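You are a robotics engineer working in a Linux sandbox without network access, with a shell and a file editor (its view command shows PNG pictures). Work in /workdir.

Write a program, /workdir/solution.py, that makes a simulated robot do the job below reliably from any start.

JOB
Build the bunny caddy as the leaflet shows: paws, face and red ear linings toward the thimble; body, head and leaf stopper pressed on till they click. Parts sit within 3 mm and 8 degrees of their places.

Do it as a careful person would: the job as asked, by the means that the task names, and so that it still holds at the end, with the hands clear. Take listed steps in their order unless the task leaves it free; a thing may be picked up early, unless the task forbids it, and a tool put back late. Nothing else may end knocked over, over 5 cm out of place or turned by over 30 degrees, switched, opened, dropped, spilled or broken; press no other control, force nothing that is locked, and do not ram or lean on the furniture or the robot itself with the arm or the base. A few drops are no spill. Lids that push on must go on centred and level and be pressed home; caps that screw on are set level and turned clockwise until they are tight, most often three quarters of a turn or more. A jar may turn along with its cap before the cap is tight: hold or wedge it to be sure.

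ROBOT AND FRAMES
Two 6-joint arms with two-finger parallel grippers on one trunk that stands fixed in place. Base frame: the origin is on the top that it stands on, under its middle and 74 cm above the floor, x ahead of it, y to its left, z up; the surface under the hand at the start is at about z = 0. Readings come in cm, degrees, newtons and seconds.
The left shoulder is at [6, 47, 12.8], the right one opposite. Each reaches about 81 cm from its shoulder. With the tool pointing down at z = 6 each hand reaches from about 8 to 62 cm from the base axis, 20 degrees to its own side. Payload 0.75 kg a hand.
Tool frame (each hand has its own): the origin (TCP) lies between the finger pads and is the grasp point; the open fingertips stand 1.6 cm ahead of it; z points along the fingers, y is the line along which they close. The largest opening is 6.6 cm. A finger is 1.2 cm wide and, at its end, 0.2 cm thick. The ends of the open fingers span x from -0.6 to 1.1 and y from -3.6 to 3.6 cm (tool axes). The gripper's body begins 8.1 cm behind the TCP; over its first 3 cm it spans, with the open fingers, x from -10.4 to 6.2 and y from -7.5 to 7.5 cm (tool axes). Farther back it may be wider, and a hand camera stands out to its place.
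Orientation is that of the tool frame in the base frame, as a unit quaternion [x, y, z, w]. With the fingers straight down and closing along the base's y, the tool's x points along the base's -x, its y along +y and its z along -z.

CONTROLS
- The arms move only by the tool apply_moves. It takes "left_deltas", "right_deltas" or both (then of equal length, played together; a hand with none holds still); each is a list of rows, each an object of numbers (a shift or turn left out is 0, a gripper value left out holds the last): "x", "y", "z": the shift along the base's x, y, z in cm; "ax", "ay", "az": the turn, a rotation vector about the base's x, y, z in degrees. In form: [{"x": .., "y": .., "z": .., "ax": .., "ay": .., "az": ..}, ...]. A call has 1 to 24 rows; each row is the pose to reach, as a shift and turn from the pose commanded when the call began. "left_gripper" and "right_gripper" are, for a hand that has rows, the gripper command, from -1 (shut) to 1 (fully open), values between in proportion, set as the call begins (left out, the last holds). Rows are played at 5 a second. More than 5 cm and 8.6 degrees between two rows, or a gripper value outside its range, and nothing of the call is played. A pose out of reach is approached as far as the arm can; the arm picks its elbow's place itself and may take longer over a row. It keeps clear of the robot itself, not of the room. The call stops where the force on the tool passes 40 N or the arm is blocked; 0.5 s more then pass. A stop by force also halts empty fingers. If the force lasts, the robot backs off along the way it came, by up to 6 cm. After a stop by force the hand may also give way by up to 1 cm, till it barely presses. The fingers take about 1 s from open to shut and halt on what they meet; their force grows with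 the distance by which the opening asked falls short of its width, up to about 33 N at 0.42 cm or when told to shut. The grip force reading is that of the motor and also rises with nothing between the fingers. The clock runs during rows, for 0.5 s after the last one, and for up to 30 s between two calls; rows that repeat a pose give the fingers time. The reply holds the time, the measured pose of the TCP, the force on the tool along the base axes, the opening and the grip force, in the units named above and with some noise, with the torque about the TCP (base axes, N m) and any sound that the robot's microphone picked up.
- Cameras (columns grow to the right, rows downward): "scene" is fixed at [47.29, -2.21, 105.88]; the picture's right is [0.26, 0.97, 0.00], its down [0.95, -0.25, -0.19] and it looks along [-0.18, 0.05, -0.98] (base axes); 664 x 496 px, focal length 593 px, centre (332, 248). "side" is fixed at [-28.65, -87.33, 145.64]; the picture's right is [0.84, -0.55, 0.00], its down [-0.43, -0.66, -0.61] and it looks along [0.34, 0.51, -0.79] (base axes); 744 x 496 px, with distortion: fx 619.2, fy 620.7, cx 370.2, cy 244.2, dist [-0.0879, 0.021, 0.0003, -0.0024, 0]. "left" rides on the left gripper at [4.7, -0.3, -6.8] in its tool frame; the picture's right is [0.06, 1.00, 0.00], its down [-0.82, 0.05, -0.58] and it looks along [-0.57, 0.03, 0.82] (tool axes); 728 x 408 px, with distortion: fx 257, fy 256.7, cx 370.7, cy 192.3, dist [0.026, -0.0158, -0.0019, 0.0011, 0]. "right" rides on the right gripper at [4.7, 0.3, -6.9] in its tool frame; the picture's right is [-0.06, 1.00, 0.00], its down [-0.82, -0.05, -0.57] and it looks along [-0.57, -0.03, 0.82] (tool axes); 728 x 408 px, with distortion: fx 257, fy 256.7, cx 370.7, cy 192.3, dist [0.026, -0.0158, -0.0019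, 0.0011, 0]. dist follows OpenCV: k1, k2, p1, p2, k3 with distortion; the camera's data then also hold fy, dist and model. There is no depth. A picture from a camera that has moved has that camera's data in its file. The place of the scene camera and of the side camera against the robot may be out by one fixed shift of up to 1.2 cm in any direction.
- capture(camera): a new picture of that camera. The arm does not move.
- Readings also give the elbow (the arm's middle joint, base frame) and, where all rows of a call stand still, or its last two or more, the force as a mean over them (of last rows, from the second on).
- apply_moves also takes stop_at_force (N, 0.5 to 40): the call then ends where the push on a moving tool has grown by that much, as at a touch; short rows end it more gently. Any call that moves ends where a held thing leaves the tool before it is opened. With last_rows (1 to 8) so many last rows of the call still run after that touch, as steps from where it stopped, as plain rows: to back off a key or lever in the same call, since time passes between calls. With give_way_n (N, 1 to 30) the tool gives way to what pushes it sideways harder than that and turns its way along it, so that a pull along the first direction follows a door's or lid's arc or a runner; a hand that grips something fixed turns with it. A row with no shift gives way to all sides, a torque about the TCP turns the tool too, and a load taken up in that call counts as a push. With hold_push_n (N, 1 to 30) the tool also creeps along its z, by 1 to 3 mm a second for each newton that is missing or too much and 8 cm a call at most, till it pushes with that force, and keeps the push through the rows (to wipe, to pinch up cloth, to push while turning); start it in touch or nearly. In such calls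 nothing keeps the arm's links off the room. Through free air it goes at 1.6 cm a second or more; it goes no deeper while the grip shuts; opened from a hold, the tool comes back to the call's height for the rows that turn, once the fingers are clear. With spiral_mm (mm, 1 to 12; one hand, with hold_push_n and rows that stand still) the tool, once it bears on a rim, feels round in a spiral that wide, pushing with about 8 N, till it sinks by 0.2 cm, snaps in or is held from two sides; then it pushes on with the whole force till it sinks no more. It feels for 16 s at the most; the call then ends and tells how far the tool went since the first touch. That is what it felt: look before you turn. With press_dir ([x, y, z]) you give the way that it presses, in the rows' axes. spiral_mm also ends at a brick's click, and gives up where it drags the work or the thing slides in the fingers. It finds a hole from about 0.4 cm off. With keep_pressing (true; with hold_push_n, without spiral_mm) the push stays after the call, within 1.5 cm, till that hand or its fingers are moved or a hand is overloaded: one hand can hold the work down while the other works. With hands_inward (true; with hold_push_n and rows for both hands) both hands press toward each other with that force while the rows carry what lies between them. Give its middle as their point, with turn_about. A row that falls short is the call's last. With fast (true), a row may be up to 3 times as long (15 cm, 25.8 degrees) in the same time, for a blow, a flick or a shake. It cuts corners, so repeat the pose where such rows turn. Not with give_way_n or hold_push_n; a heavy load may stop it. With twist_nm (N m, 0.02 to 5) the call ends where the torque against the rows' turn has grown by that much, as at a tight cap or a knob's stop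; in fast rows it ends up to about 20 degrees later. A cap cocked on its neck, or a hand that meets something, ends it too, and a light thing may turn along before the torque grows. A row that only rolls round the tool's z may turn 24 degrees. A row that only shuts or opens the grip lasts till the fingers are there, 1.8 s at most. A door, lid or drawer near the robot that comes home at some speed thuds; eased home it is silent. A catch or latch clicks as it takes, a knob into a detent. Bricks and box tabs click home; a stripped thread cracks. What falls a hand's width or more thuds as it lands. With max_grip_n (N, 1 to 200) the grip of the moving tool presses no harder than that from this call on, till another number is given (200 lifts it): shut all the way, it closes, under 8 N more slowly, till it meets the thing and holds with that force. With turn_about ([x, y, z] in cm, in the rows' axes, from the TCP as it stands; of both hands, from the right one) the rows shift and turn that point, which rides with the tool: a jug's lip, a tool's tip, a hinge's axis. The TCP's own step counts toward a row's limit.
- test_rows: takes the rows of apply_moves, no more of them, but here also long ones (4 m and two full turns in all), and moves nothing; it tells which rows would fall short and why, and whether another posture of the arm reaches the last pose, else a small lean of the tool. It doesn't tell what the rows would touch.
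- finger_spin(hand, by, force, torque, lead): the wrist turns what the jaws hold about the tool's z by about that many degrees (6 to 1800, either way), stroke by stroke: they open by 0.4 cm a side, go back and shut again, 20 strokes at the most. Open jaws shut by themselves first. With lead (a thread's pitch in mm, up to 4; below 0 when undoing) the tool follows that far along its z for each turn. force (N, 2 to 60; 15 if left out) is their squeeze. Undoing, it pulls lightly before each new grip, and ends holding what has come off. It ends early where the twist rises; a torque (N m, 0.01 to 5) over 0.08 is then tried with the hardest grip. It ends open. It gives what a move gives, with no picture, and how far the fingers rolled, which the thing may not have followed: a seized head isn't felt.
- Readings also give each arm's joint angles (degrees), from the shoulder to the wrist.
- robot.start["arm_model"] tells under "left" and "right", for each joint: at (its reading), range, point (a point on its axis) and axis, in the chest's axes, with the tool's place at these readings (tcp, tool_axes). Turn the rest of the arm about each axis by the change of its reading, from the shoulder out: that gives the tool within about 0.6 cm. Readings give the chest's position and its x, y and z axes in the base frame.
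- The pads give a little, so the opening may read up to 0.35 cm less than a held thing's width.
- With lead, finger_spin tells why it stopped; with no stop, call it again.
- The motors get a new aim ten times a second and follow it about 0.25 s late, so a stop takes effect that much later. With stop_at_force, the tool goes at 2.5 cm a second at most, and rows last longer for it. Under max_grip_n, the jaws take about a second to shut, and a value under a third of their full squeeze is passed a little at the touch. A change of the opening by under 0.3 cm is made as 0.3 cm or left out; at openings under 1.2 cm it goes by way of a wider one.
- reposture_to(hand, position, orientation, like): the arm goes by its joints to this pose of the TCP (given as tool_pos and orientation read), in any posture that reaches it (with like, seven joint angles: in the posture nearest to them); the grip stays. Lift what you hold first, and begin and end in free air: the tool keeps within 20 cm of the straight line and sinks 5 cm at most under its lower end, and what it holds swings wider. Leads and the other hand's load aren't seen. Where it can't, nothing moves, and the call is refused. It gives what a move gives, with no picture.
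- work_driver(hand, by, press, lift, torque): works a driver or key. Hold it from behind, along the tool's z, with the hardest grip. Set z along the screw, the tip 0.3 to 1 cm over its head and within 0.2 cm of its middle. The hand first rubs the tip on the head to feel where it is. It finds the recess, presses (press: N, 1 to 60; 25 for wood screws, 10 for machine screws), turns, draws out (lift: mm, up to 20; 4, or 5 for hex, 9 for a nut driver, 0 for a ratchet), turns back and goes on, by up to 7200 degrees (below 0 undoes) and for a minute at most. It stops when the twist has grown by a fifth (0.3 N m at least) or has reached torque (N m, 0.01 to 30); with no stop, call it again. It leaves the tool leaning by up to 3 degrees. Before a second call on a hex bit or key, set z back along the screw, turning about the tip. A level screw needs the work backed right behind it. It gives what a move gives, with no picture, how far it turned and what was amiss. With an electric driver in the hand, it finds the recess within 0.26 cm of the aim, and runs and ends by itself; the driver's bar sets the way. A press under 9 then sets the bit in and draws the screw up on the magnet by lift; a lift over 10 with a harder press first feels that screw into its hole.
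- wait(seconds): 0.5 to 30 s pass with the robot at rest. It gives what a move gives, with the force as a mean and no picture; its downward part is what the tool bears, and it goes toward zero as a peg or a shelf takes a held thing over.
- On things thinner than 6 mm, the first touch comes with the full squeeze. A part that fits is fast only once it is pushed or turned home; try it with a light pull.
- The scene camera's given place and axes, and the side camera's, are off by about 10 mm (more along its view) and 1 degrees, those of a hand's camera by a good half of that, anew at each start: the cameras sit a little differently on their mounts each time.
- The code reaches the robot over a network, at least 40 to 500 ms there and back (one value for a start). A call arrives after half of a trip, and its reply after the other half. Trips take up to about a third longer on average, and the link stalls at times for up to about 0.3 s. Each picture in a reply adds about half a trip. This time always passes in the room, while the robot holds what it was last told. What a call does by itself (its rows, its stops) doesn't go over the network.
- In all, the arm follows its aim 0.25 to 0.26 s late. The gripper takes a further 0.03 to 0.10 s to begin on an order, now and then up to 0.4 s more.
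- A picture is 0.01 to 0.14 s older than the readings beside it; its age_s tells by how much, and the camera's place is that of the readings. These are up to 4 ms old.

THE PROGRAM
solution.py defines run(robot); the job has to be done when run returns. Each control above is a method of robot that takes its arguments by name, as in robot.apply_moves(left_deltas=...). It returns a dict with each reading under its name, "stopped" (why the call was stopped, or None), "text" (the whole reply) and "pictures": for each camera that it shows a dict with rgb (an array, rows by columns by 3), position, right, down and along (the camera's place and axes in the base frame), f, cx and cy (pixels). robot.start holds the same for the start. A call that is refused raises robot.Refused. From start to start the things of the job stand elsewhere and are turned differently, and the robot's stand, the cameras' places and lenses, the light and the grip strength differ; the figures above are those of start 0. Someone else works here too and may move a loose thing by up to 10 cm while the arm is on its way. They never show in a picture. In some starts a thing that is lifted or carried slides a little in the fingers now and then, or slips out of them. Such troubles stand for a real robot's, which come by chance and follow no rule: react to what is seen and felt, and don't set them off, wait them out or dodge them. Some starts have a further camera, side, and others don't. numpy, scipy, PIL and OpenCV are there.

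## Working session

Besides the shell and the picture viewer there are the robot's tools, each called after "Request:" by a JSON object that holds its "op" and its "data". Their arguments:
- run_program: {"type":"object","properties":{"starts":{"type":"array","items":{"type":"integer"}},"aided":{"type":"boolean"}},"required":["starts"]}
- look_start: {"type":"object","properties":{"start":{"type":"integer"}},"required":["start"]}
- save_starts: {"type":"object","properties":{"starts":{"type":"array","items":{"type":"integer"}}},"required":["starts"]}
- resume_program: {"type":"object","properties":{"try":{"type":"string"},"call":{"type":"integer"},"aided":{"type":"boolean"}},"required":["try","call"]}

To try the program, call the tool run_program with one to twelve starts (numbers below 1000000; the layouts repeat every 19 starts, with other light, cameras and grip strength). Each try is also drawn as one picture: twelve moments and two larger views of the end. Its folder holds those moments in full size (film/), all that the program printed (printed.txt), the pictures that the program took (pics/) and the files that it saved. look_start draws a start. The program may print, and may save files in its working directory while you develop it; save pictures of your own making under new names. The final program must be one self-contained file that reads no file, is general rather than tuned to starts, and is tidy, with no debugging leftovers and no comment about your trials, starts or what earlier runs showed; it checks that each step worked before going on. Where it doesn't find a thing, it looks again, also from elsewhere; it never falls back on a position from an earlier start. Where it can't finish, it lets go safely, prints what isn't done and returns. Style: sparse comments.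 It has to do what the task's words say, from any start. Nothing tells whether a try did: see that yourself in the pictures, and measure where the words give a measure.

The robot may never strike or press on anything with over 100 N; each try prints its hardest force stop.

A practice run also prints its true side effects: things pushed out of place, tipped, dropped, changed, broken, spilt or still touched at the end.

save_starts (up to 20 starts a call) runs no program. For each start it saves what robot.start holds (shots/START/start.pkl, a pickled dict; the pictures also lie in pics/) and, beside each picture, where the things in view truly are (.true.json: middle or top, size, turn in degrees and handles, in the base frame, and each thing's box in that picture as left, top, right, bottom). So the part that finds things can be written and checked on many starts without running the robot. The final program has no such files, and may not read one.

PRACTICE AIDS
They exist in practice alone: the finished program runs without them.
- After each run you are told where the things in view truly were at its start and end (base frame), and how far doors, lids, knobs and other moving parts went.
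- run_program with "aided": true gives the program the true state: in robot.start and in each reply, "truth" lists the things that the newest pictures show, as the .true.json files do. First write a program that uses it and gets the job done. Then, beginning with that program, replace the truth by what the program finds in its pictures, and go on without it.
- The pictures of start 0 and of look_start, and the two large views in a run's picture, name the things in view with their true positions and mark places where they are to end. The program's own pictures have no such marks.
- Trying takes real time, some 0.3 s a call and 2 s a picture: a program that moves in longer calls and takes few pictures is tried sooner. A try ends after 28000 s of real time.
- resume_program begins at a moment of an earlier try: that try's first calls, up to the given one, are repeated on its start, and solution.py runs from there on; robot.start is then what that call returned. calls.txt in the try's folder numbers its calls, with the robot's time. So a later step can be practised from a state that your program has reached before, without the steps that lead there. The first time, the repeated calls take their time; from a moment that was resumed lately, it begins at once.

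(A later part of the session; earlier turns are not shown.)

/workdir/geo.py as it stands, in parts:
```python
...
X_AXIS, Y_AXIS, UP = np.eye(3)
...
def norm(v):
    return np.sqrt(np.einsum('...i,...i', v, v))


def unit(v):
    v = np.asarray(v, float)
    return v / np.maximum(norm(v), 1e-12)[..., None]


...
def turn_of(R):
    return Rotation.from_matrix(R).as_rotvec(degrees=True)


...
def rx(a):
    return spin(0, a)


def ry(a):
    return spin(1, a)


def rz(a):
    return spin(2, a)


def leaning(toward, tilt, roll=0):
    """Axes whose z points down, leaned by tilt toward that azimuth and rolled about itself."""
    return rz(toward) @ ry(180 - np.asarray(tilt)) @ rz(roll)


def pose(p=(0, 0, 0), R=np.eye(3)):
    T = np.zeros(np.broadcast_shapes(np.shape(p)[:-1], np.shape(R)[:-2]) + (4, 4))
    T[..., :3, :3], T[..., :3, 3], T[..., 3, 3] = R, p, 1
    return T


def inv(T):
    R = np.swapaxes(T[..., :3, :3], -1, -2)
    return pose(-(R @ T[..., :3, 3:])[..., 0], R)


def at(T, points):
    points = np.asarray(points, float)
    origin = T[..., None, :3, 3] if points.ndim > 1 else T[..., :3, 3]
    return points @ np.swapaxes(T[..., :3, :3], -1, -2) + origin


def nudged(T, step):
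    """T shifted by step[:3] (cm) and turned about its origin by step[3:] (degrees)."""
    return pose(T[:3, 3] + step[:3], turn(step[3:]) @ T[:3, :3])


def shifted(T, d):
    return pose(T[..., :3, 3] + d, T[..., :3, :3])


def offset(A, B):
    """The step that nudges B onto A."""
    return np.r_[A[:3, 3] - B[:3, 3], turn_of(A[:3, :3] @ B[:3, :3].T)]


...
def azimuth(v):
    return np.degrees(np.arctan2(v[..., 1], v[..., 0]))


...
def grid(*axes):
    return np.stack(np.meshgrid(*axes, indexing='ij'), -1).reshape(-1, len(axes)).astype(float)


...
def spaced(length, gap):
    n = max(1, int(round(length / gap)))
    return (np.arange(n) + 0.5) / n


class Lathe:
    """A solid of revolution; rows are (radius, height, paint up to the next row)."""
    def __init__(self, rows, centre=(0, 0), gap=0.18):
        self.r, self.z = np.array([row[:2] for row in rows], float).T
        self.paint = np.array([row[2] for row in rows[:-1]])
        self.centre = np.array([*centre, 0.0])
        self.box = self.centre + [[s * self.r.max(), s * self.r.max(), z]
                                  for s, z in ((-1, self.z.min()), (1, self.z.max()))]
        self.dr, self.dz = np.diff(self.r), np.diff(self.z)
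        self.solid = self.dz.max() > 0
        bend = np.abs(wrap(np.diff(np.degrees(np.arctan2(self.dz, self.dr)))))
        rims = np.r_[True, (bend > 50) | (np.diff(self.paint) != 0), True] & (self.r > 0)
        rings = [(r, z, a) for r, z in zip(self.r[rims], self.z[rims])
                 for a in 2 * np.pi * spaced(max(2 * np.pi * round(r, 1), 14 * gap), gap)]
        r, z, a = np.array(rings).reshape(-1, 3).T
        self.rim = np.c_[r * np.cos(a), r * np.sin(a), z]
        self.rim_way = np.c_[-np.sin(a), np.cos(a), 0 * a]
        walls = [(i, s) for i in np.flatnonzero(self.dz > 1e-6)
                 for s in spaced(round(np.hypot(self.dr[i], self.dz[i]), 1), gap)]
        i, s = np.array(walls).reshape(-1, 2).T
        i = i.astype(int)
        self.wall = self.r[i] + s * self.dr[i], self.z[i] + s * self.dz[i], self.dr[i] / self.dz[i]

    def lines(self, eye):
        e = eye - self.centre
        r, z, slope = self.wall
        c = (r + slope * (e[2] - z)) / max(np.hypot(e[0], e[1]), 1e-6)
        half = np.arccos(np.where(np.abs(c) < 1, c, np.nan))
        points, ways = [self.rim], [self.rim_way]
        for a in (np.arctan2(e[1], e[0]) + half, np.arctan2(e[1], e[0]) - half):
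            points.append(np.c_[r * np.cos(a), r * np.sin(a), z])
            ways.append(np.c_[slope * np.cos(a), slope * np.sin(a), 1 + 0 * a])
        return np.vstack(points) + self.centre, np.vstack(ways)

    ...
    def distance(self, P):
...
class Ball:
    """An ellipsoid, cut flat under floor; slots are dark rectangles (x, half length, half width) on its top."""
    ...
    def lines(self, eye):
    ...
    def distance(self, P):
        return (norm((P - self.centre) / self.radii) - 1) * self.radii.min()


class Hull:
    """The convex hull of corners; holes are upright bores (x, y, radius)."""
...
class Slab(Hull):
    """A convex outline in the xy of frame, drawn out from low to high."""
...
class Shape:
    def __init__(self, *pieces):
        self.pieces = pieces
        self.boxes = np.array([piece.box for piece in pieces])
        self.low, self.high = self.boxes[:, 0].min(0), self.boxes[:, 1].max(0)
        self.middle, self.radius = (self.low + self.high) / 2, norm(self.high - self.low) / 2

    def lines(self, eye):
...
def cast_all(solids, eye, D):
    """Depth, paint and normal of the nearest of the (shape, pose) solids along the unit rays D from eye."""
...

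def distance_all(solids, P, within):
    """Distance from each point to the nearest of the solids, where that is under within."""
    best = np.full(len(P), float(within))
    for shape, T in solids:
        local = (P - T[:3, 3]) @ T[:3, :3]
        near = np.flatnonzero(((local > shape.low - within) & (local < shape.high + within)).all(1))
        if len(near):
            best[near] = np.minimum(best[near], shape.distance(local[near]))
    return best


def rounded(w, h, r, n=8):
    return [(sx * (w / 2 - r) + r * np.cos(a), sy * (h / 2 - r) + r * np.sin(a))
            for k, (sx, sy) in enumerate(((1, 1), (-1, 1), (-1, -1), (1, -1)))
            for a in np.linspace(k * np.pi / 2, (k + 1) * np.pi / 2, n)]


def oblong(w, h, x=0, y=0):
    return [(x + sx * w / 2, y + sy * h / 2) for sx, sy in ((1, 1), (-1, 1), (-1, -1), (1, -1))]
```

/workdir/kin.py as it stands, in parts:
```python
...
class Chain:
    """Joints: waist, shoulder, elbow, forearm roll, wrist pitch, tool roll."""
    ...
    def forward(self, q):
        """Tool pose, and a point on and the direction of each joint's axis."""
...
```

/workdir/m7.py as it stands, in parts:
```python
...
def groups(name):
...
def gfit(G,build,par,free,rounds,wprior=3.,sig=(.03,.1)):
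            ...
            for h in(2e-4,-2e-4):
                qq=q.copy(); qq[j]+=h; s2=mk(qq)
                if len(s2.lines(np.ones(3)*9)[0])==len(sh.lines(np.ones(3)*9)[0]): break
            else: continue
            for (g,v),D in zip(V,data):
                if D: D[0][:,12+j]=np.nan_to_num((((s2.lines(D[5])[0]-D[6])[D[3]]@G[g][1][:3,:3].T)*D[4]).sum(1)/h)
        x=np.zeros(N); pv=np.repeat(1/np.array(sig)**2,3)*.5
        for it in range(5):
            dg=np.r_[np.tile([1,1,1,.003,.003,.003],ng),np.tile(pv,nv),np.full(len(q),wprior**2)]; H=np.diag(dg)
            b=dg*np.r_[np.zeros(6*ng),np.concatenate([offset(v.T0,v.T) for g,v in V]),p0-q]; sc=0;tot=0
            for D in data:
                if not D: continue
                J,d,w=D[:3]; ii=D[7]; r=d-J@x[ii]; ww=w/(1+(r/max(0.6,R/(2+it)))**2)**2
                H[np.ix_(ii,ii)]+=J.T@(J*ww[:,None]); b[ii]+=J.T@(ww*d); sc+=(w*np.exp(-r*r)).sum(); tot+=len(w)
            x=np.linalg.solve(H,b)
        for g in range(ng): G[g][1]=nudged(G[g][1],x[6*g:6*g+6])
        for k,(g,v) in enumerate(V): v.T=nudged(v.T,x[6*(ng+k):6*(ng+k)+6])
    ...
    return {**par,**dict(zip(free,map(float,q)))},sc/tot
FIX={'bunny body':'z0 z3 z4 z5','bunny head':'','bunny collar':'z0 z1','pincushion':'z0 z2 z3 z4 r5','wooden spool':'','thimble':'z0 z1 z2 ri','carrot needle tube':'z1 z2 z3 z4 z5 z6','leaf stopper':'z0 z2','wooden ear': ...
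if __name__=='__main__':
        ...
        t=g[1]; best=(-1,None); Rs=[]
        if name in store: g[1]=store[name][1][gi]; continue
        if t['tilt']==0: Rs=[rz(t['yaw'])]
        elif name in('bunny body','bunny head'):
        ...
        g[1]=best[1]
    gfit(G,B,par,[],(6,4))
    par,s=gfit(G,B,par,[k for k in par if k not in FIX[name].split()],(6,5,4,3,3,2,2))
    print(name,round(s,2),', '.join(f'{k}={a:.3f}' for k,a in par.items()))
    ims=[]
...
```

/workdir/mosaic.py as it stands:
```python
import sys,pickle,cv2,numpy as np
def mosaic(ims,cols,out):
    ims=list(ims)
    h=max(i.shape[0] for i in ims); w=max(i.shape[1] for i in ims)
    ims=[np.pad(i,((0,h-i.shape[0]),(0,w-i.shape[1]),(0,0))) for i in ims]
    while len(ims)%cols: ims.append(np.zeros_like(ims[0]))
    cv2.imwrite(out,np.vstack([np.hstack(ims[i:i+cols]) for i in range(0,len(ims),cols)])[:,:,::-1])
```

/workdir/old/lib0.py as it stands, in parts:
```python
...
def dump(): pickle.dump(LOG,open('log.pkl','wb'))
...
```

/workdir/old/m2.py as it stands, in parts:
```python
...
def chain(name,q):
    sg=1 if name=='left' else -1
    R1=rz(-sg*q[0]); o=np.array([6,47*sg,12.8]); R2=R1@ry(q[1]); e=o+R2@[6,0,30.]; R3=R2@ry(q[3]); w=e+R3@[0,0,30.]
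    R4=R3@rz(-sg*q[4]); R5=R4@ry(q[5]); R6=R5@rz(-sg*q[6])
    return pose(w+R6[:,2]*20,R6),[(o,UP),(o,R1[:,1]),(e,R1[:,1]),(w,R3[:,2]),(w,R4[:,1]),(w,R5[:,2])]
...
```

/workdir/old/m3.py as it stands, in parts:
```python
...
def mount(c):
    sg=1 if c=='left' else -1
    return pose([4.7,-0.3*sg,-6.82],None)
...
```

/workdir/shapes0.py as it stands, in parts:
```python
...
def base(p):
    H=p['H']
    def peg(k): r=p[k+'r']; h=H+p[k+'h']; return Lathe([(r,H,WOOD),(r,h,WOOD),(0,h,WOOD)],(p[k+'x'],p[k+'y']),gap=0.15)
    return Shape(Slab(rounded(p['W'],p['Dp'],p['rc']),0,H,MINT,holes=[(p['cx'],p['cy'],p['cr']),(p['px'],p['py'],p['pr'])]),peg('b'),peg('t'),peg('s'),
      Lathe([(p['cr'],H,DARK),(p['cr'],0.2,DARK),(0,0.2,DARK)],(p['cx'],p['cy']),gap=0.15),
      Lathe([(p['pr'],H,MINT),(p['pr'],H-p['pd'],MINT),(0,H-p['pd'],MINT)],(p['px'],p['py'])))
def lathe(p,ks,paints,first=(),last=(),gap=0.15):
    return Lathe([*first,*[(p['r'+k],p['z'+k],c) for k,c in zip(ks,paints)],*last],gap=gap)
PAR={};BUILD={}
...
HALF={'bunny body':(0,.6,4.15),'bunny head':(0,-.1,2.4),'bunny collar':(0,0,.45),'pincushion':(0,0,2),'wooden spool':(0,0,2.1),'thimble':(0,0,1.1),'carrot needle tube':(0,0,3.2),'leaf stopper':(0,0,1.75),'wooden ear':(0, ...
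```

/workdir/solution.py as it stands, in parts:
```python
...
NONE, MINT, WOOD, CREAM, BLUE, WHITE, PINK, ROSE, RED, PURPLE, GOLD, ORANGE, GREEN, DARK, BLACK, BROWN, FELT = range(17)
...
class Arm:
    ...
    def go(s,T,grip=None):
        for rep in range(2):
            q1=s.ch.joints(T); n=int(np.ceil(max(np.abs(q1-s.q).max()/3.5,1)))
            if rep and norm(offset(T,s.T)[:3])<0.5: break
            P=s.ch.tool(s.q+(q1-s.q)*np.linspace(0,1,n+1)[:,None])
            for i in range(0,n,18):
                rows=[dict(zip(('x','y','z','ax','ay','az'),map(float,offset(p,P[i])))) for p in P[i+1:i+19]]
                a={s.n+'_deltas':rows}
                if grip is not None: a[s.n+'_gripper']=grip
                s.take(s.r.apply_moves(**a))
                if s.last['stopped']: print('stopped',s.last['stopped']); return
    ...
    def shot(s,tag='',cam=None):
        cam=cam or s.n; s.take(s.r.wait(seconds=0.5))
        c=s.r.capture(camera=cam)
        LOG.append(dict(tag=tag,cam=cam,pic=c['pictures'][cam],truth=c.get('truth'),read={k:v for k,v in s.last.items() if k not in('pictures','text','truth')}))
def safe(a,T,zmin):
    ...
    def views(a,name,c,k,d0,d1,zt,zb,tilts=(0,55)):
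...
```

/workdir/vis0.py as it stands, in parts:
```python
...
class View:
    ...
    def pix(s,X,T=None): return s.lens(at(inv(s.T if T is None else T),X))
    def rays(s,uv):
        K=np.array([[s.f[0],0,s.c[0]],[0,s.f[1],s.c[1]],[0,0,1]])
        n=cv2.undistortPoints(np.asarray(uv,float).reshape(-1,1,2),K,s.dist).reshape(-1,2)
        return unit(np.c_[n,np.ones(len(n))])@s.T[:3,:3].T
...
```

View /workdir/view/b.png

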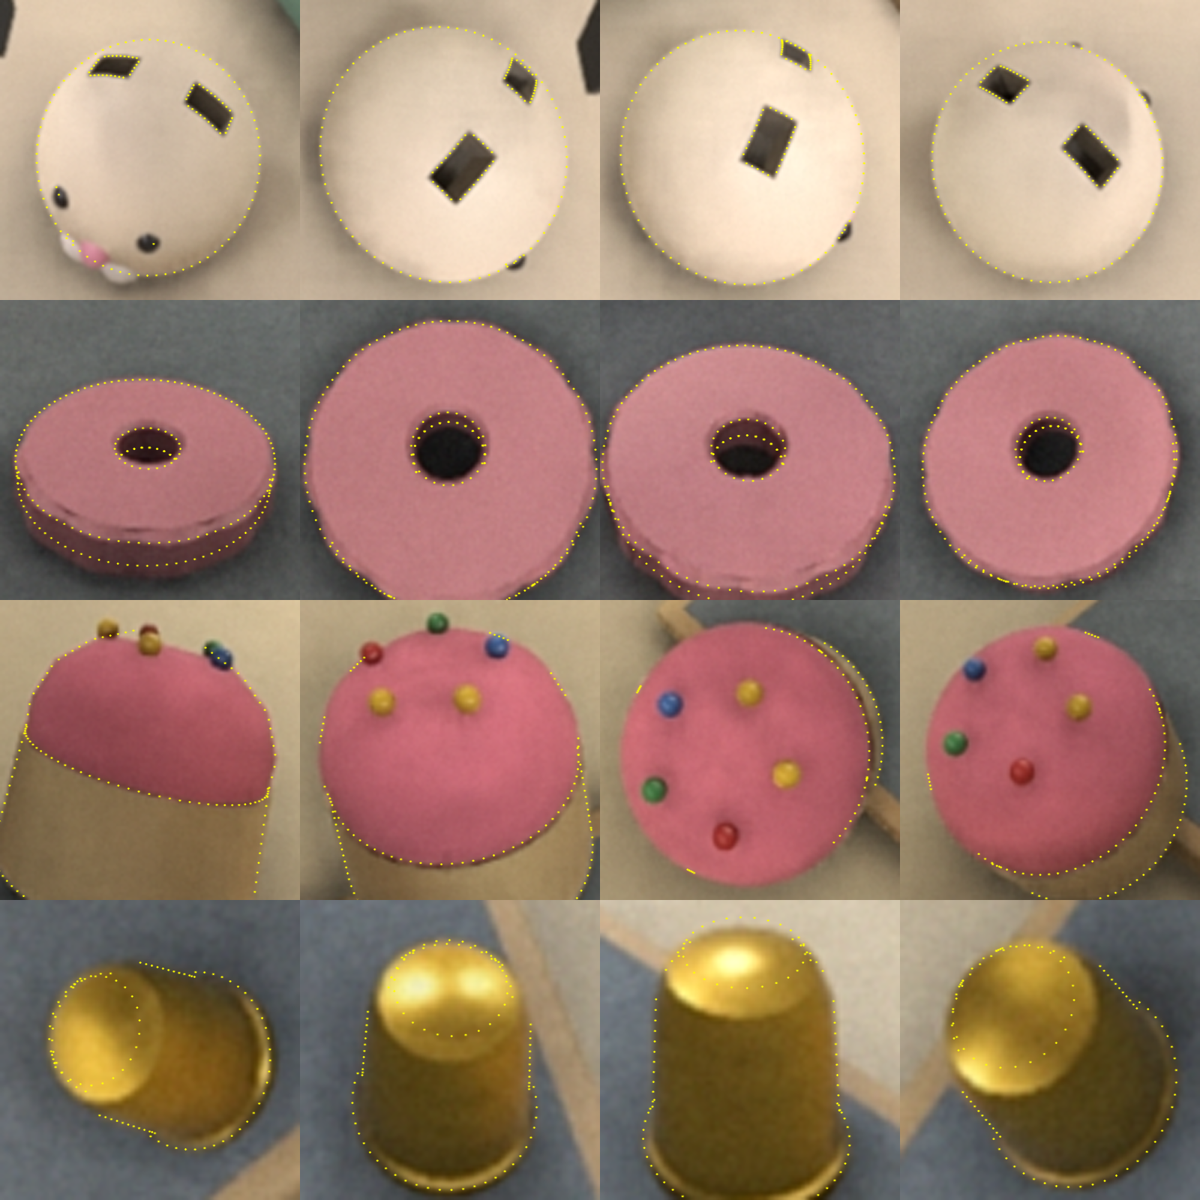

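```bash
cd /workdir && export OMP_NUM_THREADS=1 && python - <<'E'
s=open('geo.py').read()
a=s.index("        rims = np.r_[True"); b=s.index("        walls = [(i, s)")
s=s[:a]+'''        sharp = np.r_[True, (bend > 50) | (np.diff(self.paint) != 0), True]
        rings = [(i, a) for i in np.flatnonzero(self.r > 0)
                 for a in 2 * np.pi * spaced(max(2 * np.pi * round(self.r[i], 1), 14 * gap), gap)]
        i, a = np.array(rings).T
        i = i.astype(int)
        self.ring = np.c_[self.r[i] * np.cos(a), self.r[i] * np.sin(a), self.z[i]]
        self.ring_way, self.sharp = np.c_[-np.sin(a), np.cos(a), 0 * a], sharp[i]
        self.beside = [np.c_[self.dz[j] * np.cos(a), self.dz[j] * np.sin(a), -self.dr[j]]
                       for j in (np.maximum(i - 1, 0), np.minimum(i, len(self.dz) - 1))]
'''+s[b:]
s=s.replace("        points, ways = [self.rim], [self.rim_way]\n","""        below, above = (((e - self.ring) * normal).sum(1) > 0 for normal in self.beside)
        points, ways = [np.where((self.sharp | (below != above))[:, None], self.ring, np.nan)], [self.ring_way]
""")
open('geo.py','w').write(s)
s=open('m7.py').read()
s=s.replace("dg=np.r_[np.tile([1,1,1,.003,.003,.003],ng)","dg=np.r_[np.tile([1,1,1e6 if len(q) else 1,.003,.003,.003],ng)")
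s=s.replace("        if name in store: g[1]=store[name][1][gi]; continue\n","        if name in store: g[1]=store[name][1][gi]; continue\n")
s=s.replace("    gfit(G,B,par,[],(6,4))\n","    gfit(G,B,par,[],(6,4))\n    for g,t in zip(G,TR): g[1][2,3]+=t['centre'][2]-at(g[1],HALF[name])[2]+.02\n")
s=s.replace("'pincushion':'z0 z2 z3 z4 r5'","'pincushion':'z0'").replace("'thimble':'z0 z1 z2 ri'","'thimble':'z0 ri'").replace("'bunny collar':'z0 z1'","'bunny collar':'z0 z1 z2'")
open('m7.py','w').write(s)
s=open('shapes0.py').read()
s+='''
PAR['pincushion']=dict(r0=2.2,z0=0,r1=2.2,z1=2.0,zc=2.0,a=2.17,c=1.7)
BUILD['pincushion']=lambda p:Shape(lathe(p,'01',[WOOD]*2,[(0,0,WOOD)],[(0,p['z1'],WOOD)]),Ball((0,0,p['zc']),(p['a'],p['a'],p['c']),ROSE,floor=1.9))
PAR['thimble']=dict(ri=.8,r0=.98,z0=0,r1=.98,z1=.25,r2=.88,z2=.32,r3=.77,z3=1.95,r4=.45,z4=2.14,zt=2.2)
PAR['bunny collar']=dict(ri=.6,r0=2.2,z0=0,r1=2.28,z1=.75,r2=2.15,z2=.9)
'''
open('shapes0.py','w').write(s)
E
python m7.py pincushion thimble 'bunny collar' && cat > t1.py <<'E'
from m7 import *
import collections
store=pickle.load(open('m7.pkl','rb')); names='NONE DARK TABLE MINT WOOD CREAM BLUE WHITE PINK ROSE RED PURPLE GOLD ORANGE GREEN BROWN FELT'.split()
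WB={('007_start3','left'):(.099,-.13),('007_start3','right'):(.07,-.145),('007_start17','left'):(.1,-.21),('007_start17','right'):(.101,-.226)}
acc=collections.defaultdict(list)
def add(v,sh,T,wb,tag):
    c=v.pix(at(T,sh.middle)); r=sh.radius/norm(at(T,sh.middle)-v.T[:3,3])*300
    uv=grid(np.arange(max(0,int(c[0]-r)),min(727,c[0]+r),2),np.arange(max(0,int(c[1]-r)),min(407,c[1]+r),2))
    if not len(uv): return
    ps=[cast_all([(sh,T)],v.T[:3,3],v.rays(uv+d))[1] for d in((0,0),(3,0),(-3,0),(0,3),(0,-3))]; ok=(np.array(ps)==ps[0]).all(0)
    g=np.exp([.09-wb[0],0,-.17-wb[1]]); C=cv2.GaussianBlur(v.rgb.astype('f4'),(0,0),.7)[uv[:,1].astype(int),uv[:,0].astype(int)]; ok&=C.max(1)>60
    C=(C+8)*g; u=np.log(C[:,[0,2]]/C[:,1:2])
    for p in np.unique(ps[0]):
        if p>1: acc[names[p],tag].append(np.c_[u,C.mean(1)][ok&(ps[0]==p)])
for name,(par,Ts) in store.items():
    for (vs,t),T,run in zip(groups(name),Ts,('007_start17','007_start3')):
        for v in vs: add(v,BUILD[name](par),T,WB[run,'left' if 'bunny' in name else 'right'],name)
from m6 import p
for run in('007_start17','007_start3'):
    for l in pickle.load(open(f'runs/{run}/cal.pkl','rb')):
        if l['tag']=='base':
            t=[t for t in l['truth'] if t['name']=='caddy base'][0]; v=View(l['pic']); v.T=l['C']; add(v,base(p),pose([*t['centre'][:2],0],rz(t['yaw'])),WB[run,l['cam']],'base')
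for k in sorted(acc):
    a=np.vstack(acc[k]); 
    if len(a)>10: print(k,len(a),*[np.percentile(a[:,j],[5,25,50,75,95]).round(2) for j in(0,1)],np.percentile(a[:,2],[5,50,95]).round())
E
python t1.py
```

```text
pincushion 0.8 r0=2.214, z0=0.000, r1=2.141, z1=1.954, zc=2.305, a=2.179, c=1.681
   centre err [-0.044  0.006  0.018] yaw 83.5 13.0 tilt 20.3 20 origin z 0.74
   centre err [-0.039  0.041  0.02 ] yaw -161.1 -162.0 tilt 0.1 0 origin z 0.82
thimble 0.77 ri=0.800, r0=0.991, z0=0.000, r1=0.999, z1=0.086, r2=0.966, z2=0.196, r3=0.709, z3=2.043, r4=0.596, z4=2.134, zt=2.200
   centre err [ 0.044 -0.02   0.021] yaw -60.7 -60.0 tilt 0.1 0 origin z 0.02
   centre err [0.011 0.04  0.021] yaw 38.9 39.0 tilt 0.4 0 origin z 0.82
bunny collar 0.55 ri=0.573, r0=2.193, z0=0.000, r1=2.299, z1=0.750, r2=2.305, z2=0.900
   centre err [-0.024  0.066  0.02 ] yaw -86.3 -86.0 tilt 0.6 0 origin z 0.87
   centre err [ 0.044 -0.017  0.02 ] yaw -103.5 -103.0 tilt 0.5 0 origin z 0.87
('BLUE', 'bunny body') 7058 [-0.22 -0.21 -0.19 -0.16 -0.12] [0.11 0.16 0.18 0.19 0.2 ] [122. 142. 162.]
('CREAM', 'bunny body') 4734 [0.08 0.09 0.1  0.1  0.11] [-0.21 -0.19 -0.18 -0.17 -0.15] [140. 169. 195.]
('CREAM', 'bunny head') 32185 [0.06 0.07 0.08 0.09 0.11] [-0.21 -0.19 -0.17 -0.15 -0.14] [115. 162. 227.]
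('GOLD', 'thimble') 5669 [0.2  0.24 0.27 0.33 0.36] [-1.3  -1.13 -1.03 -0.93 -0.66] [ 62.  79. 158.]
('GREEN', 'leaf stopper') 7405 [-0.53 -0.5  -0.47 -0.44 -0.4 ] [-0.47 -0.45 -0.42 -0.4  -0.37] [ 62.  91. 112.]
('MINT', 'base') 300177 [-0.23 -0.21 -0.2  -0.19 -0.18] [-0.16 -0.15 -0.14 -0.13 -0.12] [126. 163. 184.]
('ORANGE', 'carrot needle tube') 6478 [0.48 0.56 0.58 0.6  0.62] [-0.84 -0.79 -0.74 -0.67 -0.46] [ 79. 104. 131.]
('PINK', 'bunny collar') 24110 [0.36 0.38 0.39 0.4  0.41] [0.04 0.05 0.06 0.06 0.07] [106. 159. 183.]
('PURPLE', 'wooden spool') 12834 [0.26 0.32 0.34 0.36 0.38] [0.36 0.43 0.46 0.49 0.51] [ 63.  97. 131.]
('ROSE', 'pincushion') 21904 [0.49 0.58 0.6  0.62 0.65] [0.03 0.11 0.13 0.14 0.16] [ 96. 134. 165.]
('WOOD', 'base') 4724 [0.1  0.14 0.16 0.18 0.2 ] [-0.38 -0.35 -0.33 -0.3  -0.27] [ 79. 132. 177.]
('WOOD', 'bunny body') 854 [0.16 0.17 0.18 0.19 0.22] [-0.35 -0.33 -0.31 -0.3  -0.3 ] [106. 143. 159.]
('WOOD', 'pincushion') 5450 [0.15 0.17 0.19 0.21 0.24] [-0.39 -0.34 -0.31 -0.29 -0.27] [ 77. 109. 144.]
('WOOD', 'wooden spool') 9736 [0.15 0.18 0.2  0.21 0.24] [-0.37 -0.33 -0.29 -0.28 -0.26] [ 90. 112. 140.]
```

```bash
cd /workdir && python - <<'E'
s=open('geo.py').read()
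a=s.index("def distance_all"); b=s.index("def rounded")
s=s[:a]+'''def gaps(solids, centres, radii, within=2.0):
    """The gap from each sphere to the nearest of the solids, where that is under within."""
    P, r = centres.reshape(-1, 3), np.broadcast_to(radii, centres.shape[:-1]).ravel()
    best = np.full(len(P), float(within))
    for shape, T in solids:
        local = (P - at(T, shape.middle)) @ T[:3, :3]
        near = np.flatnonzero(np.abs(local[:, 0]) - r < shape.half[0] + within)
        near = near[(np.abs(local[near]) - r[near, None] < shape.half + within).all(1)]
        if len(near):
            best[near] = np.minimum(best[near], shape.distance(local[near] + shape.middle) - r[near])
    return best.reshape(centres.shape[:-1])


'''+s[b:]
s=s.replace("""        self.middle, self.radius = (self.low + self.high) / 2, norm(self.high - self.low) / 2
""","""        self.middle, self.half = (self.low + self.high) / 2, (self.high - self.low) / 2
        self.radius = norm(self.half)
""")
open('geo.py','w').write(s)
E
cat > parts.py <<'E'
from geo import *


# ---------------------------------------------------------------- the kit
# Each part has its origin under its middle and faces its -y.

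DECK, BOARD_TOP = 2.4, 0.8
BODY_PEG, THIMBLE_PEG, SPOOL_PEG, CARROT_HOLE, RECESS = (0, 1.8), (1.2, -4.2), (7.4, 2.2), (7.2, -3.6), (-7.2, -1.2)
SLOT_X = 1.13
UPRIGHT = pose(R=rx(90))


def peg(centre, radius, top):
    return Lathe([(radius, DECK, WOOD), (radius, top, WOOD), (0, top, WOOD)], centre, gap=0.15)


def pit(centre, radius, top, bottom, paint):
    return Lathe([(radius, top, paint), (radius, bottom, paint), (0, bottom, paint)], centre, gap=0.15)


def mirrored(half):
    return half + [(-x, z) for x, z in half[::-1]]


def board(rack_length, rack_top):
    return Shape(Slab(oblong(24, 22), 0, BOARD_TOP - 0.05, WOOD, gap=0.8),
                 Slab(oblong(23, 21), BOARD_TOP - 0.04, BOARD_TOP, FELT, gap=0.8),
                 Slab(oblong(rack_length, 3.6, 0, 7), BOARD_TOP, rack_top, BROWN, gap=0.4))


BASE = Shape(Slab(rounded(21.6, 13.2, 2.6), 0, DECK, MINT, holes=[(*CARROT_HOLE, 0.83), (*RECESS, 2.26)]),
             peg(BODY_PEG, 0.59, 4.1), peg(THIMBLE_PEG, 0.59, 3.9), peg(SPOOL_PEG, 0.39, 7.3),
             pit(CARROT_HOLE, 0.83, DECK, 0.6, DARK), pit(RECESS, 2.26, DECK, 1.8, MINT))
BODY = Shape(Lathe([(0, 1.9, DARK), (0.65, 1.9, DARK), (0.65, 0, CREAM), (2.29, 0, CREAM), (2.64, 0.6, BLUE),
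                    (2.72, 1.8, BLUE), (2.69, 2.6, BLUE), (2.57, 3.4, BLUE), (2.35, 4.3, CREAM), (1.81, 5.58, CREAM),
                    (1.3, 6.2, CREAM), (0.49, 6.2, WOOD), (0.49, 8.3, WOOD), (0, 8.3, WOOD)]),
             Ball((0, 2.9, 1.3), 0.89, WHITE), *(Ball((x, -2.15, 4.2), 0.64, CREAM) for x in (-1.1, 1.1)))
COLLAR = Shape(Lathe([(0.6, 0, PINK), (2.27, 0, PINK), (2.27, 0.9, PINK), (0.6, 0.9, DARK), (0.6, 0, DARK)]))
HEAD = Shape(Ball((0, 0, 2.2), 2.6, CREAM, [(x, 0.49, 0.33) for x in (-SLOT_X, SLOT_X)], floor=0),
             Lathe([(0, 0, DARK), (0.53, 0, CREAM), (1.39, 0, CREAM)]), Ball((0, -2.55, 2.2), 0.27, PINK),
             *(Ball((x, -2.2, 2.95), 0.22, DARK) for x in (-0.98, 0.98)),
             *(Ball((x, -2.33, 1.75), 0.36, WHITE) for x in (-0.45, 0.45)))
EAR = Shape(Slab(mirrored([(0.45, 1.4), (0.85, 2.3), (1.05, 3.8), (0.95, 5.3), (0.6, 6.6), (0.25, 7.1)]),
                 -0.3, 0.3, CREAM, UPRIGHT, gap=0.15),
            Slab(mirrored([(0.45, 0), (0.45, 1.45)]), -0.3, 0.3, CREAM, UPRIGHT, gap=0.15),
            Slab(mirrored([(0.3, 2.3), (0.65, 3.8), (0.58, 5.3), (0.25, 6.4)]), 0.3, 0.31, RED, UPRIGHT, gap=0.15))
THIMBLE = Shape(Lathe([(0, 2, GOLD), (0.65, 2, GOLD), (0.8, 0, GOLD), (0.98, 0, GOLD), (0.98, 0.22, GOLD),
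                       (0.88, 0.32, GOLD), (0.77, 1.92, GOLD), (0.55, 2.13, GOLD), (0, 2.2, GOLD)], gap=0.12))
SPOOL = Shape(Lathe([(0.5, 0, WOOD), (1.7, 0, WOOD), (1.7, 0.32, WOOD), (1.62, 0.32, PURPLE), (1.62, 3.88, WOOD),
                     (1.7, 3.88, WOOD), (1.7, 4.2, WOOD), (0.5, 4.2, DARK), (0.5, 0, DARK)]))
CUSHION = Shape(Lathe([(0, 0, WOOD), (2.2, 0, WOOD), (2.2, 2.08, WOOD), (0, 2.08, WOOD)]),
                Ball((0, 0, 2.3), (2.17, 2.17, 1.68), ROSE, floor=2.0))
CARROT = Shape(Lathe([(0, 0, ORANGE), (0.6, 0, ORANGE), (0.77, 0.2, ORANGE), (0.78, 1.75, ORANGE),
                      (1.01, 3.2, ORANGE), (1.16, 4.2, ORANGE), (1.245, 5.15, ORANGE), (1.22, 6, ORANGE),
                      (1.05, 6.4, ORANGE), (0.5, 6.4, DARK), (0.5, 3, DARK), (0, 3, DARK)], gap=0.15))
STOPPER = Shape(Lathe([(0, 0, GREEN), (0.49, 0, GREEN), (0.49, 0.9, GREEN), (0.72, 0.9, GREEN), (0.7, 1.8, GREEN),
                       (0.86, 2.94, GREEN), (0.645, 3.43, GREEN), (0, 3.43, GREEN)], gap=0.12))
BUNNY_BOARD, NOTIONS_BOARD = board(14, 2.2), board(14, 2.4)
LEAFLET = Shape(Slab(oblong(42, 30, 0, 15), -0.4, 0, WHITE, pose(R=rx(62)), gap=1.0))
POLE = Shape(Lathe([(5, 0, NONE), (5, 14, NONE), (3, 15, NONE), (3, 70, NONE), (0, 70, NONE)], gap=2))
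PEDESTAL = Shape(Lathe([(10.5, 0, NONE), (10.5, 1, NONE), (7.5, 1, NONE), (7.5, 16, NONE), (0, 16, NONE)], gap=2))


class Thing:
    """A shape at a pose; while an arm holds it, the pose is in that arm's tool frame."""

    def __init__(self, name, shape, T=None):
        self.name, self.shape, self.pose, self.holder = name, shape, T, None

    def placed(self, tools):
        return self.pose if self.holder is None else tools[self.holder] @ self.pose
E
cat > vision.py <<'E'
from parts import *


# ---------------------------------------------------------------- pictures

# Log red/green and blue/green of each paint, and their spread in strength and in hue.
PAINTS = {TABLE: (0.09, -0.17, 0.035, 0.03), CREAM: (0.09, -0.175, 0.04, 0.03), MINT: (-0.2, -0.14, 0.04, 0.03),
          WOOD: (0.18, -0.31, 0.065, 0.035), BLUE: (-0.19, 0.17, 0.07, 0.035), WHITE: (0.02, -0.04, 0.05, 0.04),
          PINK: (0.38, 0.055, 0.06, 0.04), ROSE: (0.59, 0.12, 0.09, 0.05), RED: (0.6, 0.1, 0.15, 0.06),
          PURPLE: (0.33, 0.44, 0.12, 0.05), GOLD: (0.28, -1.0, 0.25, 0.09), ORANGE: (0.57, -0.72, 0.15, 0.07),
          GREEN: (-0.46, -0.42, 0.1, 0.05), BROWN: (0.3, -0.2, 0.07, 0.04), FELT: (-0.04, 0.05, 0.04, 0.03)}
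CHROMA = np.array([PAINTS.get(paint, (9, 9, 1, 1)) for paint in range(FELT + 1)], 'f4')
HUE = unit(CHROMA[:, :2]).astype('f4')


def likeness(F, paint):
    """How well the colours F (log brightness and chroma) pass for that paint, from 0 to 1."""
    c, hue = CHROMA[paint], HUE[paint]
    u, v = F[..., 1] - c[..., 0], F[..., 2] - c[..., 1]
    d = ((u * hue[..., 0] + v * hue[..., 1]) / c[..., 2]) ** 2 + ((v * hue[..., 0] - u * hue[..., 1]) / c[..., 3]) ** 2
    return 1 / (1 + (d / 6) ** 2)


def contrast(A, B):
    return np.sqrt((A[..., 0] - B[..., 0]) ** 2 + 6 * ((A[..., 1] - B[..., 1]) ** 2 + (A[..., 2] - B[..., 2]) ** 2))


def agreement(A, B, inner, outer):
    """How well the colours on the two sides of an edge match the paints expected there."""
    darker = np.clip((A[..., 0] - B[..., 0] - 0.15) / 0.25, 0, 1)
    unlike = 1 - np.where(np.isin(inner, (CREAM, WOOD, WHITE)), 0, 0.7) * likeness(B, inner)
    other = np.where(outer == DARK, darker, np.where(outer == NONE, unlike, 0.25 + 0.75 * likeness(B, outer)))
    return likeness(A, inner) * other


class View:
    """A hand camera's picture, with the camera's pose and the robot's own bulk at that moment."""

    def __init__(self, picture, T, gains=1, tools=None, robot=()):
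        self.pose = self.reckoned = T
        self.tools = tools
        self.f = np.array([picture['f'], picture.get('fy', picture['f'])])
        self.centre = np.array([picture['cx'], picture['cy']]) - 0.5
        self.dist = np.array(picture.get('dist', np.zeros(5)), float)
        self.size = np.array(picture['rgb'].shape[1::-1])
        r, g, b = cv2.split(cv2.GaussianBlur(picture['rgb'] * np.float32(gains), (0, 0), 0.7) + np.float32(8))
        self.image = cv2.merge([np.log((r + g + b) / 3), np.log(r / g), np.log(b / g)])
        cells = self.size // 4
        depth = cast_all(robot, self.eye, self.rays(grid(*map(np.arange, cells)) * 4 + 1.5))[0]
        self.blocked = cv2.erode(np.minimum(depth, 1e3).reshape(cells).T.astype('f4'), np.ones((3, 3), 'u1'))

    @property
    def eye(self):
        return self.pose[:3, 3]

    def block_dark(self):
        """Takes all large dark patches for the robot."""
        dark = cv2.resize(self.image[..., 0], self.blocked.shape[::-1], interpolation=cv2.INTER_AREA) < np.log(75)
        dark = cv2.morphologyEx(dark.astype('u1'), cv2.MORPH_OPEN, np.ones((4, 4), 'u1'))
        self.blocked[cv2.dilate(dark, np.ones((5, 5), 'u1')) > 0] = 0

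    def pixels(self, X):
        C = (X - self.eye) @ self.pose[:3, :3]
        x, y = (np.clip(C[..., i] / np.maximum(C[..., 2], 1e-3), -1.7, 1.7) for i in (0, 1))
        r = x * x + y * y
        k1, k2, p1, p2, k3 = self.dist
        g = 1 + r * (k1 + r * (k2 + r * k3))
        return np.stack([x * g + 2 * p1 * x * y + p2 * (r + 2 * x * x),
                         y * g + p1 * (r + 2 * y * y) + 2 * p2 * x * y], -1) * self.f + self.centre

    def rays(self, uv):
        K = np.array([[self.f[0], 0, self.centre[0]], [0, self.f[1], self.centre[1]], [0, 0, 1]])
        flat = cv2.undistortPoints(np.asarray(uv, float).reshape(-1, 1, 2), K, self.dist).reshape(-1, 2)
        return unit(np.c_[flat, np.ones(len(flat))]) @ self.pose[:3, :3].T

    def shows(self, X, uv=None):
        uv = self.pixels(X) if uv is None else uv
        inside = ((uv > 4) & (uv < self.size - 5)).all(-1) & ((X - self.eye) @ self.pose[:3, 2] > 1)
        cell = (np.where(inside[..., None], uv, 0) // 4).astype(int)
        return inside & (self.blocked[cell[..., 1], cell[..., 0]] > norm(X - self.eye))

    def colours(self, uv):
        flat = uv.reshape(-1, 2).astype('f4')
        padded = np.pad(flat, ((0, 1024 - len(flat) % 1024), (0, 0))).reshape(-1, 1024, 2)
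        F = cv2.remap(self.image, padded, None, cv2.INTER_LINEAR, borderMode=cv2.BORDER_REPLICATE)
        return F.reshape(-1, 3)[:len(flat)].reshape(*uv.shape[:-1], 3)


def white_balance(view):
    """Gains that give the commonest colour on the table's plane the table's own."""
    X = grid(np.arange(0, 45, 0.5), np.arange(-45, 45, 0.5), [0])
    F = view.colours(view.pixels(X[view.shows(X)]))
    chroma = F[F[:, 0] > np.log(90), 1:] - CHROMA[TABLE, :2]
    cast = np.zeros(2)
    for width in (0.2, 0.12, 0.06, 0.04):
        near = norm(chroma - cast) < width
        if near.any():
            cast = np.median(chroma[near], 0)
    return np.exp(-1.05 * np.array([cast[0], 0, cast[1]]))


class Edges:
    """The edges of a shape that a view should show: points, pixels, normals and the paints beside them."""

    def __init__(self, view, shape, T, others=(), most=None):
        eye = view.eye
        P, ways = shape.lines(at(inv(T), eye))
        self.index = np.flatnonzero(np.isfinite(P[:, 0]))
        X = at(T, P[self.index])
        shown = view.shows(X)
        self.index, X = self.index[shown], X[shown]
        ways, depth, D = unit(ways[self.index] @ T[:3, :3].T), norm(X - eye), unit(X - eye)
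        aside = unit(np.cross(D, ways))
        rays = unit(np.vstack([D - aside * 1.3 / view.f[0], D + aside * 1.3 / view.f[0]]))
        (ta, tb), (pa, pb), (na, nb) = (np.split(a, 2) for a in cast_all([(shape, T), *others], eye, rays))
        with np.errstate(invalid='ignore'):
            step = np.abs(ta - tb) > 0.8
            keep = (np.abs(np.minimum(ta, tb) - depth) < 0.9) & (np.maximum(ta, tb) > depth - 0.25)
        keep &= (pa != pb) | step | ((na * nb).sum(1) < 0.6)
        swap = (pa <= DARK) | ((pb > DARK) & (tb < ta))
        keep &= np.where(swap, pb, pa) > DARK
        keep = np.flatnonzero(keep)
        if most and len(keep) > most:
            keep = keep[np.linspace(0, len(keep) - 1, most).astype(int)]
        self.index, self.points, self.depth = self.index[keep], X[keep], depth[keep]
        self.inner, self.outer = np.where(swap, pb, pa)[keep], np.where(swap, pa, pb)[keep]
        self.crease = ((pa == pb) & ~step)[keep]
        self.pixels = view.pixels(self.points)
        along = view.pixels(self.points + 0.01 * ways[keep]) - self.pixels
        out = view.pixels(self.points + 0.01 * np.where(swap[:, None], -aside, aside)[keep]) - self.pixels
        normal = unit(along[:, ::-1] * [-1, 1])
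        self.normal = normal * np.sign((out * normal).sum(1))[:, None]

    def seek(self, view, reach):
        """How far along its normal each edge is found, and how surely."""
        s = np.arange(-reach - 2.5, reach + 2.6, 0.5)
        line = self.pixels[:, None] + s[:, None] * self.normal[:, None]
        along = 1.2 * self.normal[:, None, ::-1] * [-1, 1]
        F = (view.colours(line - along) + view.colours(line) + view.colours(line + along)) / 3
        match = agreement(F[:, :-10], F[:, 10:], self.inner[:, None], self.outer[:, None])
        strength = np.clip((contrast(F[:, 3:-7], F[:, 7:-3]) - 0.03) / 0.1, 0, 1)
        linear = np.exp(F[..., :1]) * np.concatenate([np.ones_like(F[..., :1]), F[..., 1:]], -1)
        slope = contrast(linear[:, 3:-5], linear[:, 5:-3])
        before, here, after = slope[:, :-2], slope[:, 1:-1], slope[:, 2:]
        sure = match * strength * ((here >= before) & (here >= after))
        s = s[5:-5]
        i, n = (sure * here ** 0.3 * np.exp(-0.6 * (s / reach) ** 2)).argmax(1), np.arange(len(F))
        a, b, c = before[n, i], here[n, i], after[n, i]
        return s[i] + np.clip(0.25 * (a - c) / np.minimum(a - 2 * b + c, -1e-6), -0.25, 0.25), sure[n, i]


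class Fit:
    """Moves things, and with sway the cameras too, till their edges lie on those in the views.

    give maps each thing to how far it may shift (cm) and turn (degrees) along its own axes.
    score tells what share of a thing's edges was found, count how many there were, spread its covariance.
    """

    def __init__(self, give, views, others=(), reaches=(5, 3, 2), sway=(0.04, 0.12)):
        things = list(give)
        first = {thing: thing.pose for thing in things}
        stiffness = 1 / np.r_[np.concatenate([give[t] for t in things]), np.tile(np.repeat(sway, 3), len(views))] ** 2
        for reach in reaches:
            blocks = [block for k, view in enumerate(views)
                      for block in self.measure(things, len(things) + k, view, others, reach)]
            pull = stiffness * np.concatenate(
                [offset(self.about(t, inv(t.pose) @ first[t]), np.eye(4)) for t in things]
                + [offset(view.reckoned, view.pose) for view in views])
            step = np.zeros(len(pull))
            for k in range(4):
                H, g = np.diag(stiffness), pull.copy()
                for _, columns, J, found, sure, worth in blocks:
                    width = max(0.7, reach / (1.5 + k))
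                    w = 2 * sure * worth / (1 + ((found - J @ step[columns]) / width) ** 2) ** 2
                    H[np.ix_(columns, columns)] += J.T @ (J * w[:, None])
                    g[columns] += J.T @ (w * found)
                step = np.linalg.solve(H, g)
            moves = step.reshape(-1, 6)
            for thing, move in zip(things, moves):
                thing.pose = thing.pose @ self.about(thing, nudged(np.eye(4), move), -1)
            for view, move in zip(views, moves[len(things):]):
                view.pose = nudged(view.pose, move)
        hits, self.count = dict.fromkeys(things, 0.0), dict.fromkeys(things, 0.0)
        for thing, columns, J, found, sure, worth in blocks:
            hits[thing] += (worth * sure * np.exp(-0.5 * (found - J @ step[columns]) ** 2)).sum()
            self.count[thing] += worth.sum()
        self.score = {thing: hits[thing] / (self.count[thing] + 3) for thing in things}
        spread = np.linalg.inv(H)
        self.spread = {thing: spread[6 * k:6 * k + 6, 6 * k:6 * k + 6] for k, thing in enumerate(things)}

    @staticmethod
    def about(thing, T, sign=1):
        middle = pose(sign * thing.shape.middle)
        return inv(middle) @ T @ middle

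    @staticmethod
    def measure(things, slot, view, others, reach):
        solids = [(thing.shape, thing.placed(view.tools)) for thing in (*things, *others)]
        for k, thing in enumerate(things):
            shape, T = solids[k]
            edges = Edges(view, shape, T, solids[:k] + solids[k + 1:])
            if len(edges.points) < 4:
                continue
            X = edges.points
            rate = np.stack([((view.pixels(X + 1e-3 * a) - edges.pixels) * edges.normal).sum(1) * 1e3
                             for a in np.eye(3)], 1)
            J = np.c_[rate @ T[:3, :3], np.radians(np.cross(X - at(T, shape.middle), rate)) @ T[:3, :3],
                      -rate, -np.radians(np.cross(X - view.eye, rate))]
            worth = np.minimum(1, 15 / edges.depth) * np.where(edges.crease, 0.4, 1)
            yield (thing, np.r_[6 * k:6 * k + 6, 6 * slot:6 * slot + 6], J, *edges.seek(view, reach), worth)


def match(shape, poses, shifts, views, others=(), blur=0.25):
    """How well the shape agrees with the views at each pose (rows) moved by each shift (columns)."""
    total, count = np.zeros((len(poses), len(shifts))), np.full((len(poses), 1), 10.0)
    for i, T in enumerate(poses):
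        middle = at(T, shape.middle)
        for view in views:
            edges = Edges(view, shape, T, others, most=90)
            if len(edges.points) < 4:
                continue
            uv = edges.pixels + (view.pixels(middle + shifts) - view.pixels(middle))[:, None]
            aside = edges.normal * np.maximum(1.5, blur * view.f[0] / edges.depth)[:, None]
            A, B = view.colours(uv - aside), view.colours(uv + aside)
            worth = np.where(edges.crease, 0.3, 1)
            total[i] += (agreement(A, B, edges.inner, edges.outer) * np.clip(contrast(A, B) / 0.2, 0, 1)) @ worth
            count[i] += worth.sum()
    return total / count
E
cat > arm.py <<'E'
from kin import *
from vision import *


# ---------------------------------------------------------------- arms

class Trouble(Exception):
    pass


def finger_spheres():
    """Spheres that fill the +y finger of the shut gripper, with a little to spare."""
    rows = []
    for z in (1.45, 1.05, 0.55, -0.1, -0.9, -1.9, -3.1, -4.3, -5.4):
        s = min((1.6 - z) / 6.1, 1)
        r = 0.13 + 0.95 * s
        low, high = -0.25 - 2.45 * s + r, 0.8 + 2.1 * s - r
        rows += [(x, r + 0.35 * s, z, r + 0.04 + 0.35 * s) for x in np.linspace(low, high, 3)]
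    return np.array(rows + [(x, y, -7.3, 1.8) for x in (-1.1, 1.1) for y in (1.4, 3)])


FINGER = finger_spheres()
FINGER_HULL = np.array([(x, y, z) for z, xs, ys in ((1.6, (-0.3, 0.85), (0, 0.3)), (-4.5, (-2.7, 2.9), (0.3, 2.5)),
                                                    (-5.8, (-2.6, 2.9), (0.35, 2.6))) for x in xs for y in ys])
PALM = np.array([(x, y, -10.1, 2.5) for x in (-1.8, 1.8) for y in (-5.8, -2.9, 0, 2.9, 5.8)]
                + [(-8.8, 0, -11.7, 3.3), (-6.5, 0, -14, 3.5), (4.7, 0, -8.4, 2.3), (4.5, 0, -11.5, 2.8),
                   (0, 0, -13.8, 4.6)])
# Share of the way from shoulder to elbow, or from elbow to wrist, and radius.
UPPER_ARM = np.array([(0.45, 7.5), (0.75, 7.5), (1, 6.5)])
FOREARM = np.array([(0.2, 5.5), (0.4, 5), (0.6, 4.5), (0.8, 4.5), (1, 5)])
# What may be wrong in an arm's readings: joint zeros, the camera's mount, the stand's place and tilt.
DOUBT = np.array([1.5, 1, 1, 3, 3, 3, 0.5, 0.5, 0.5, 0.4, 0.4, 0.4, 0.5, 0.5, 0.4, 0.3, 0.3])
WIDEST = 6.6


def camera_pose(picture):
    U, _, V = np.linalg.svd(np.c_[picture['right'], picture['down'], picture['along']])
    return pose(picture['position'], U @ V)


def from_segment(P, a, b):
    d = (b - a)[..., None, :]
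    P = P - a[..., None, :]
    return norm(P - d * np.clip((P * d).sum(-1) / (d * d).sum(-1), 0, 1)[..., None])


class Arm:
    """Joint vectors are as read; poses are true ones, as far as the calibration knows."""

    def __init__(self, start, name):
        self.name = name
        self.chain = Chain(start['arm_model'][name], start['chest position'])
        self.read(start)
        self.command = self.q
        self.given_mount = inv(self.chain.tool(self.q)) @ camera_pose(start['pictures'][name])
        self.correct(np.zeros(len(DOUBT)))
        self.gains, self.load = None, None
        self.home = self.chain.joints(pose([24, 40 * self.chain.side, 26], leaning(-20 * self.chain.side, 0)))

    def read(self, reply):
        T = pose(reply[self.name + '_tool_pos'], Rotation.from_quat(reply[self.name + '_orientation']).as_matrix())
        self.q = self.chain.joints(T)
        self.gap = reply[self.name + '_finger_gap']
        self.force = np.array(reply[self.name + '_force'], float)

    def correct(self, fault):
        self.fault = fault
        self.mount = nudged(self.given_mount, fault[6:12])
        shoulder = pose(self.chain.shoulder)
        self.stand = nudged(shoulder, np.r_[fault[12:], 0]) @ inv(shoulder)

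    def tool(self, q=None):
        return self.stand @ self.chain.tool((self.q if q is None else q) + self.fault[:6])

    def joints(self, T):
        return self.chain.joints(inv(self.stand) @ T) - self.fault[:6]

    def sensitivity(self, q, point):
        """How each fault shifts a point that rides with the camera, and turns it."""
        T, origins, axes = self.chain.forward(q + self.fault[:6])
        R = T[:3, :3].T

        def turning(axes, origins):
            return np.c_[np.radians(np.cross(axes, point - origins)), axes]

        return np.vstack([turning(axes, origins), np.c_[R, 0 * R], turning(R, at(T, self.mount[:3, 3])),
                          np.eye(3, 6), turning(np.eye(2, 3), self.chain.shoulder)]).T

    def spheres(self, q, gap):
        """Centres and radii of the spheres of the hand and then the links, and the hand's gap to those links."""
        T, origins, _ = self.chain.forward(q + self.fault[:6])
        finger = FINGER + [0, gap / 2, 0, 0]
        hand = np.vstack([finger, finger * [1, -1, 1, 1], PALM])
        shoulder, elbow, wrist = (origins[..., i, :] for i in (0, 2, 3))
        links = [a[..., None, :] + rows[:, :1] * (b - a)[..., None, :]
                 for a, b, rows in ((shoulder, elbow, UPPER_ARM), (elbow, wrist, FOREARM))]
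        centres = at(self.stand, np.concatenate([at(T, hand[:, :3]), *links], -2))
        palm = at(T, PALM[:-1, :3])
        own = np.minimum(from_segment(palm, shoulder, elbow) - 7, from_segment(palm, elbow, wrist) - 2.6) - PALM[:-1, 3]
        return centres, np.r_[hand[:, 3], UPPER_ARM[:, 1], FOREARM[:, 1]], own.min(-1)

    def bulk(self):
        """The arm as solids, for what it hides from a camera."""
        T = self.tool()
        finger = FINGER_HULL + [0, self.gap / 2, 0]
        centres, radii, _ = self.spheres(self.q, self.gap)
        rest = slice(2 * len(FINGER), None)
        return [(Shape(Hull(finger), Hull(finger * [1, -1, 1])), T),
                (Shape(*(Ball(c, 0.85 * r, NONE, gap=9) for c, r in zip(centres[rest], radii[rest]))), np.eye(4))]
E
cat > rig.py <<'E'
from arm import *


# ---------------------------------------------------------------- moving and looking

class Rig:
    """Both arms and their cameras among the things on the table."""

    def __init__(self, robot):
        self.robot = robot
        self.arms = [Arm(robot.start, name) for name in ('left', 'right')]
        self.random = np.random.default_rng(0)
        self.things = []
        self.fixtures = [(POLE, np.eye(4))] + [(PEDESTAL, pose(arm.chain.shoulder * [1, 1, 0])) for arm in self.arms]
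        self.unknown = []
        self.said = ''

    def other(self, arm):
        return self.arms[1 - self.arms.index(arm)]

    def tools(self):
        return {arm: arm.tool() for arm in self.arms}

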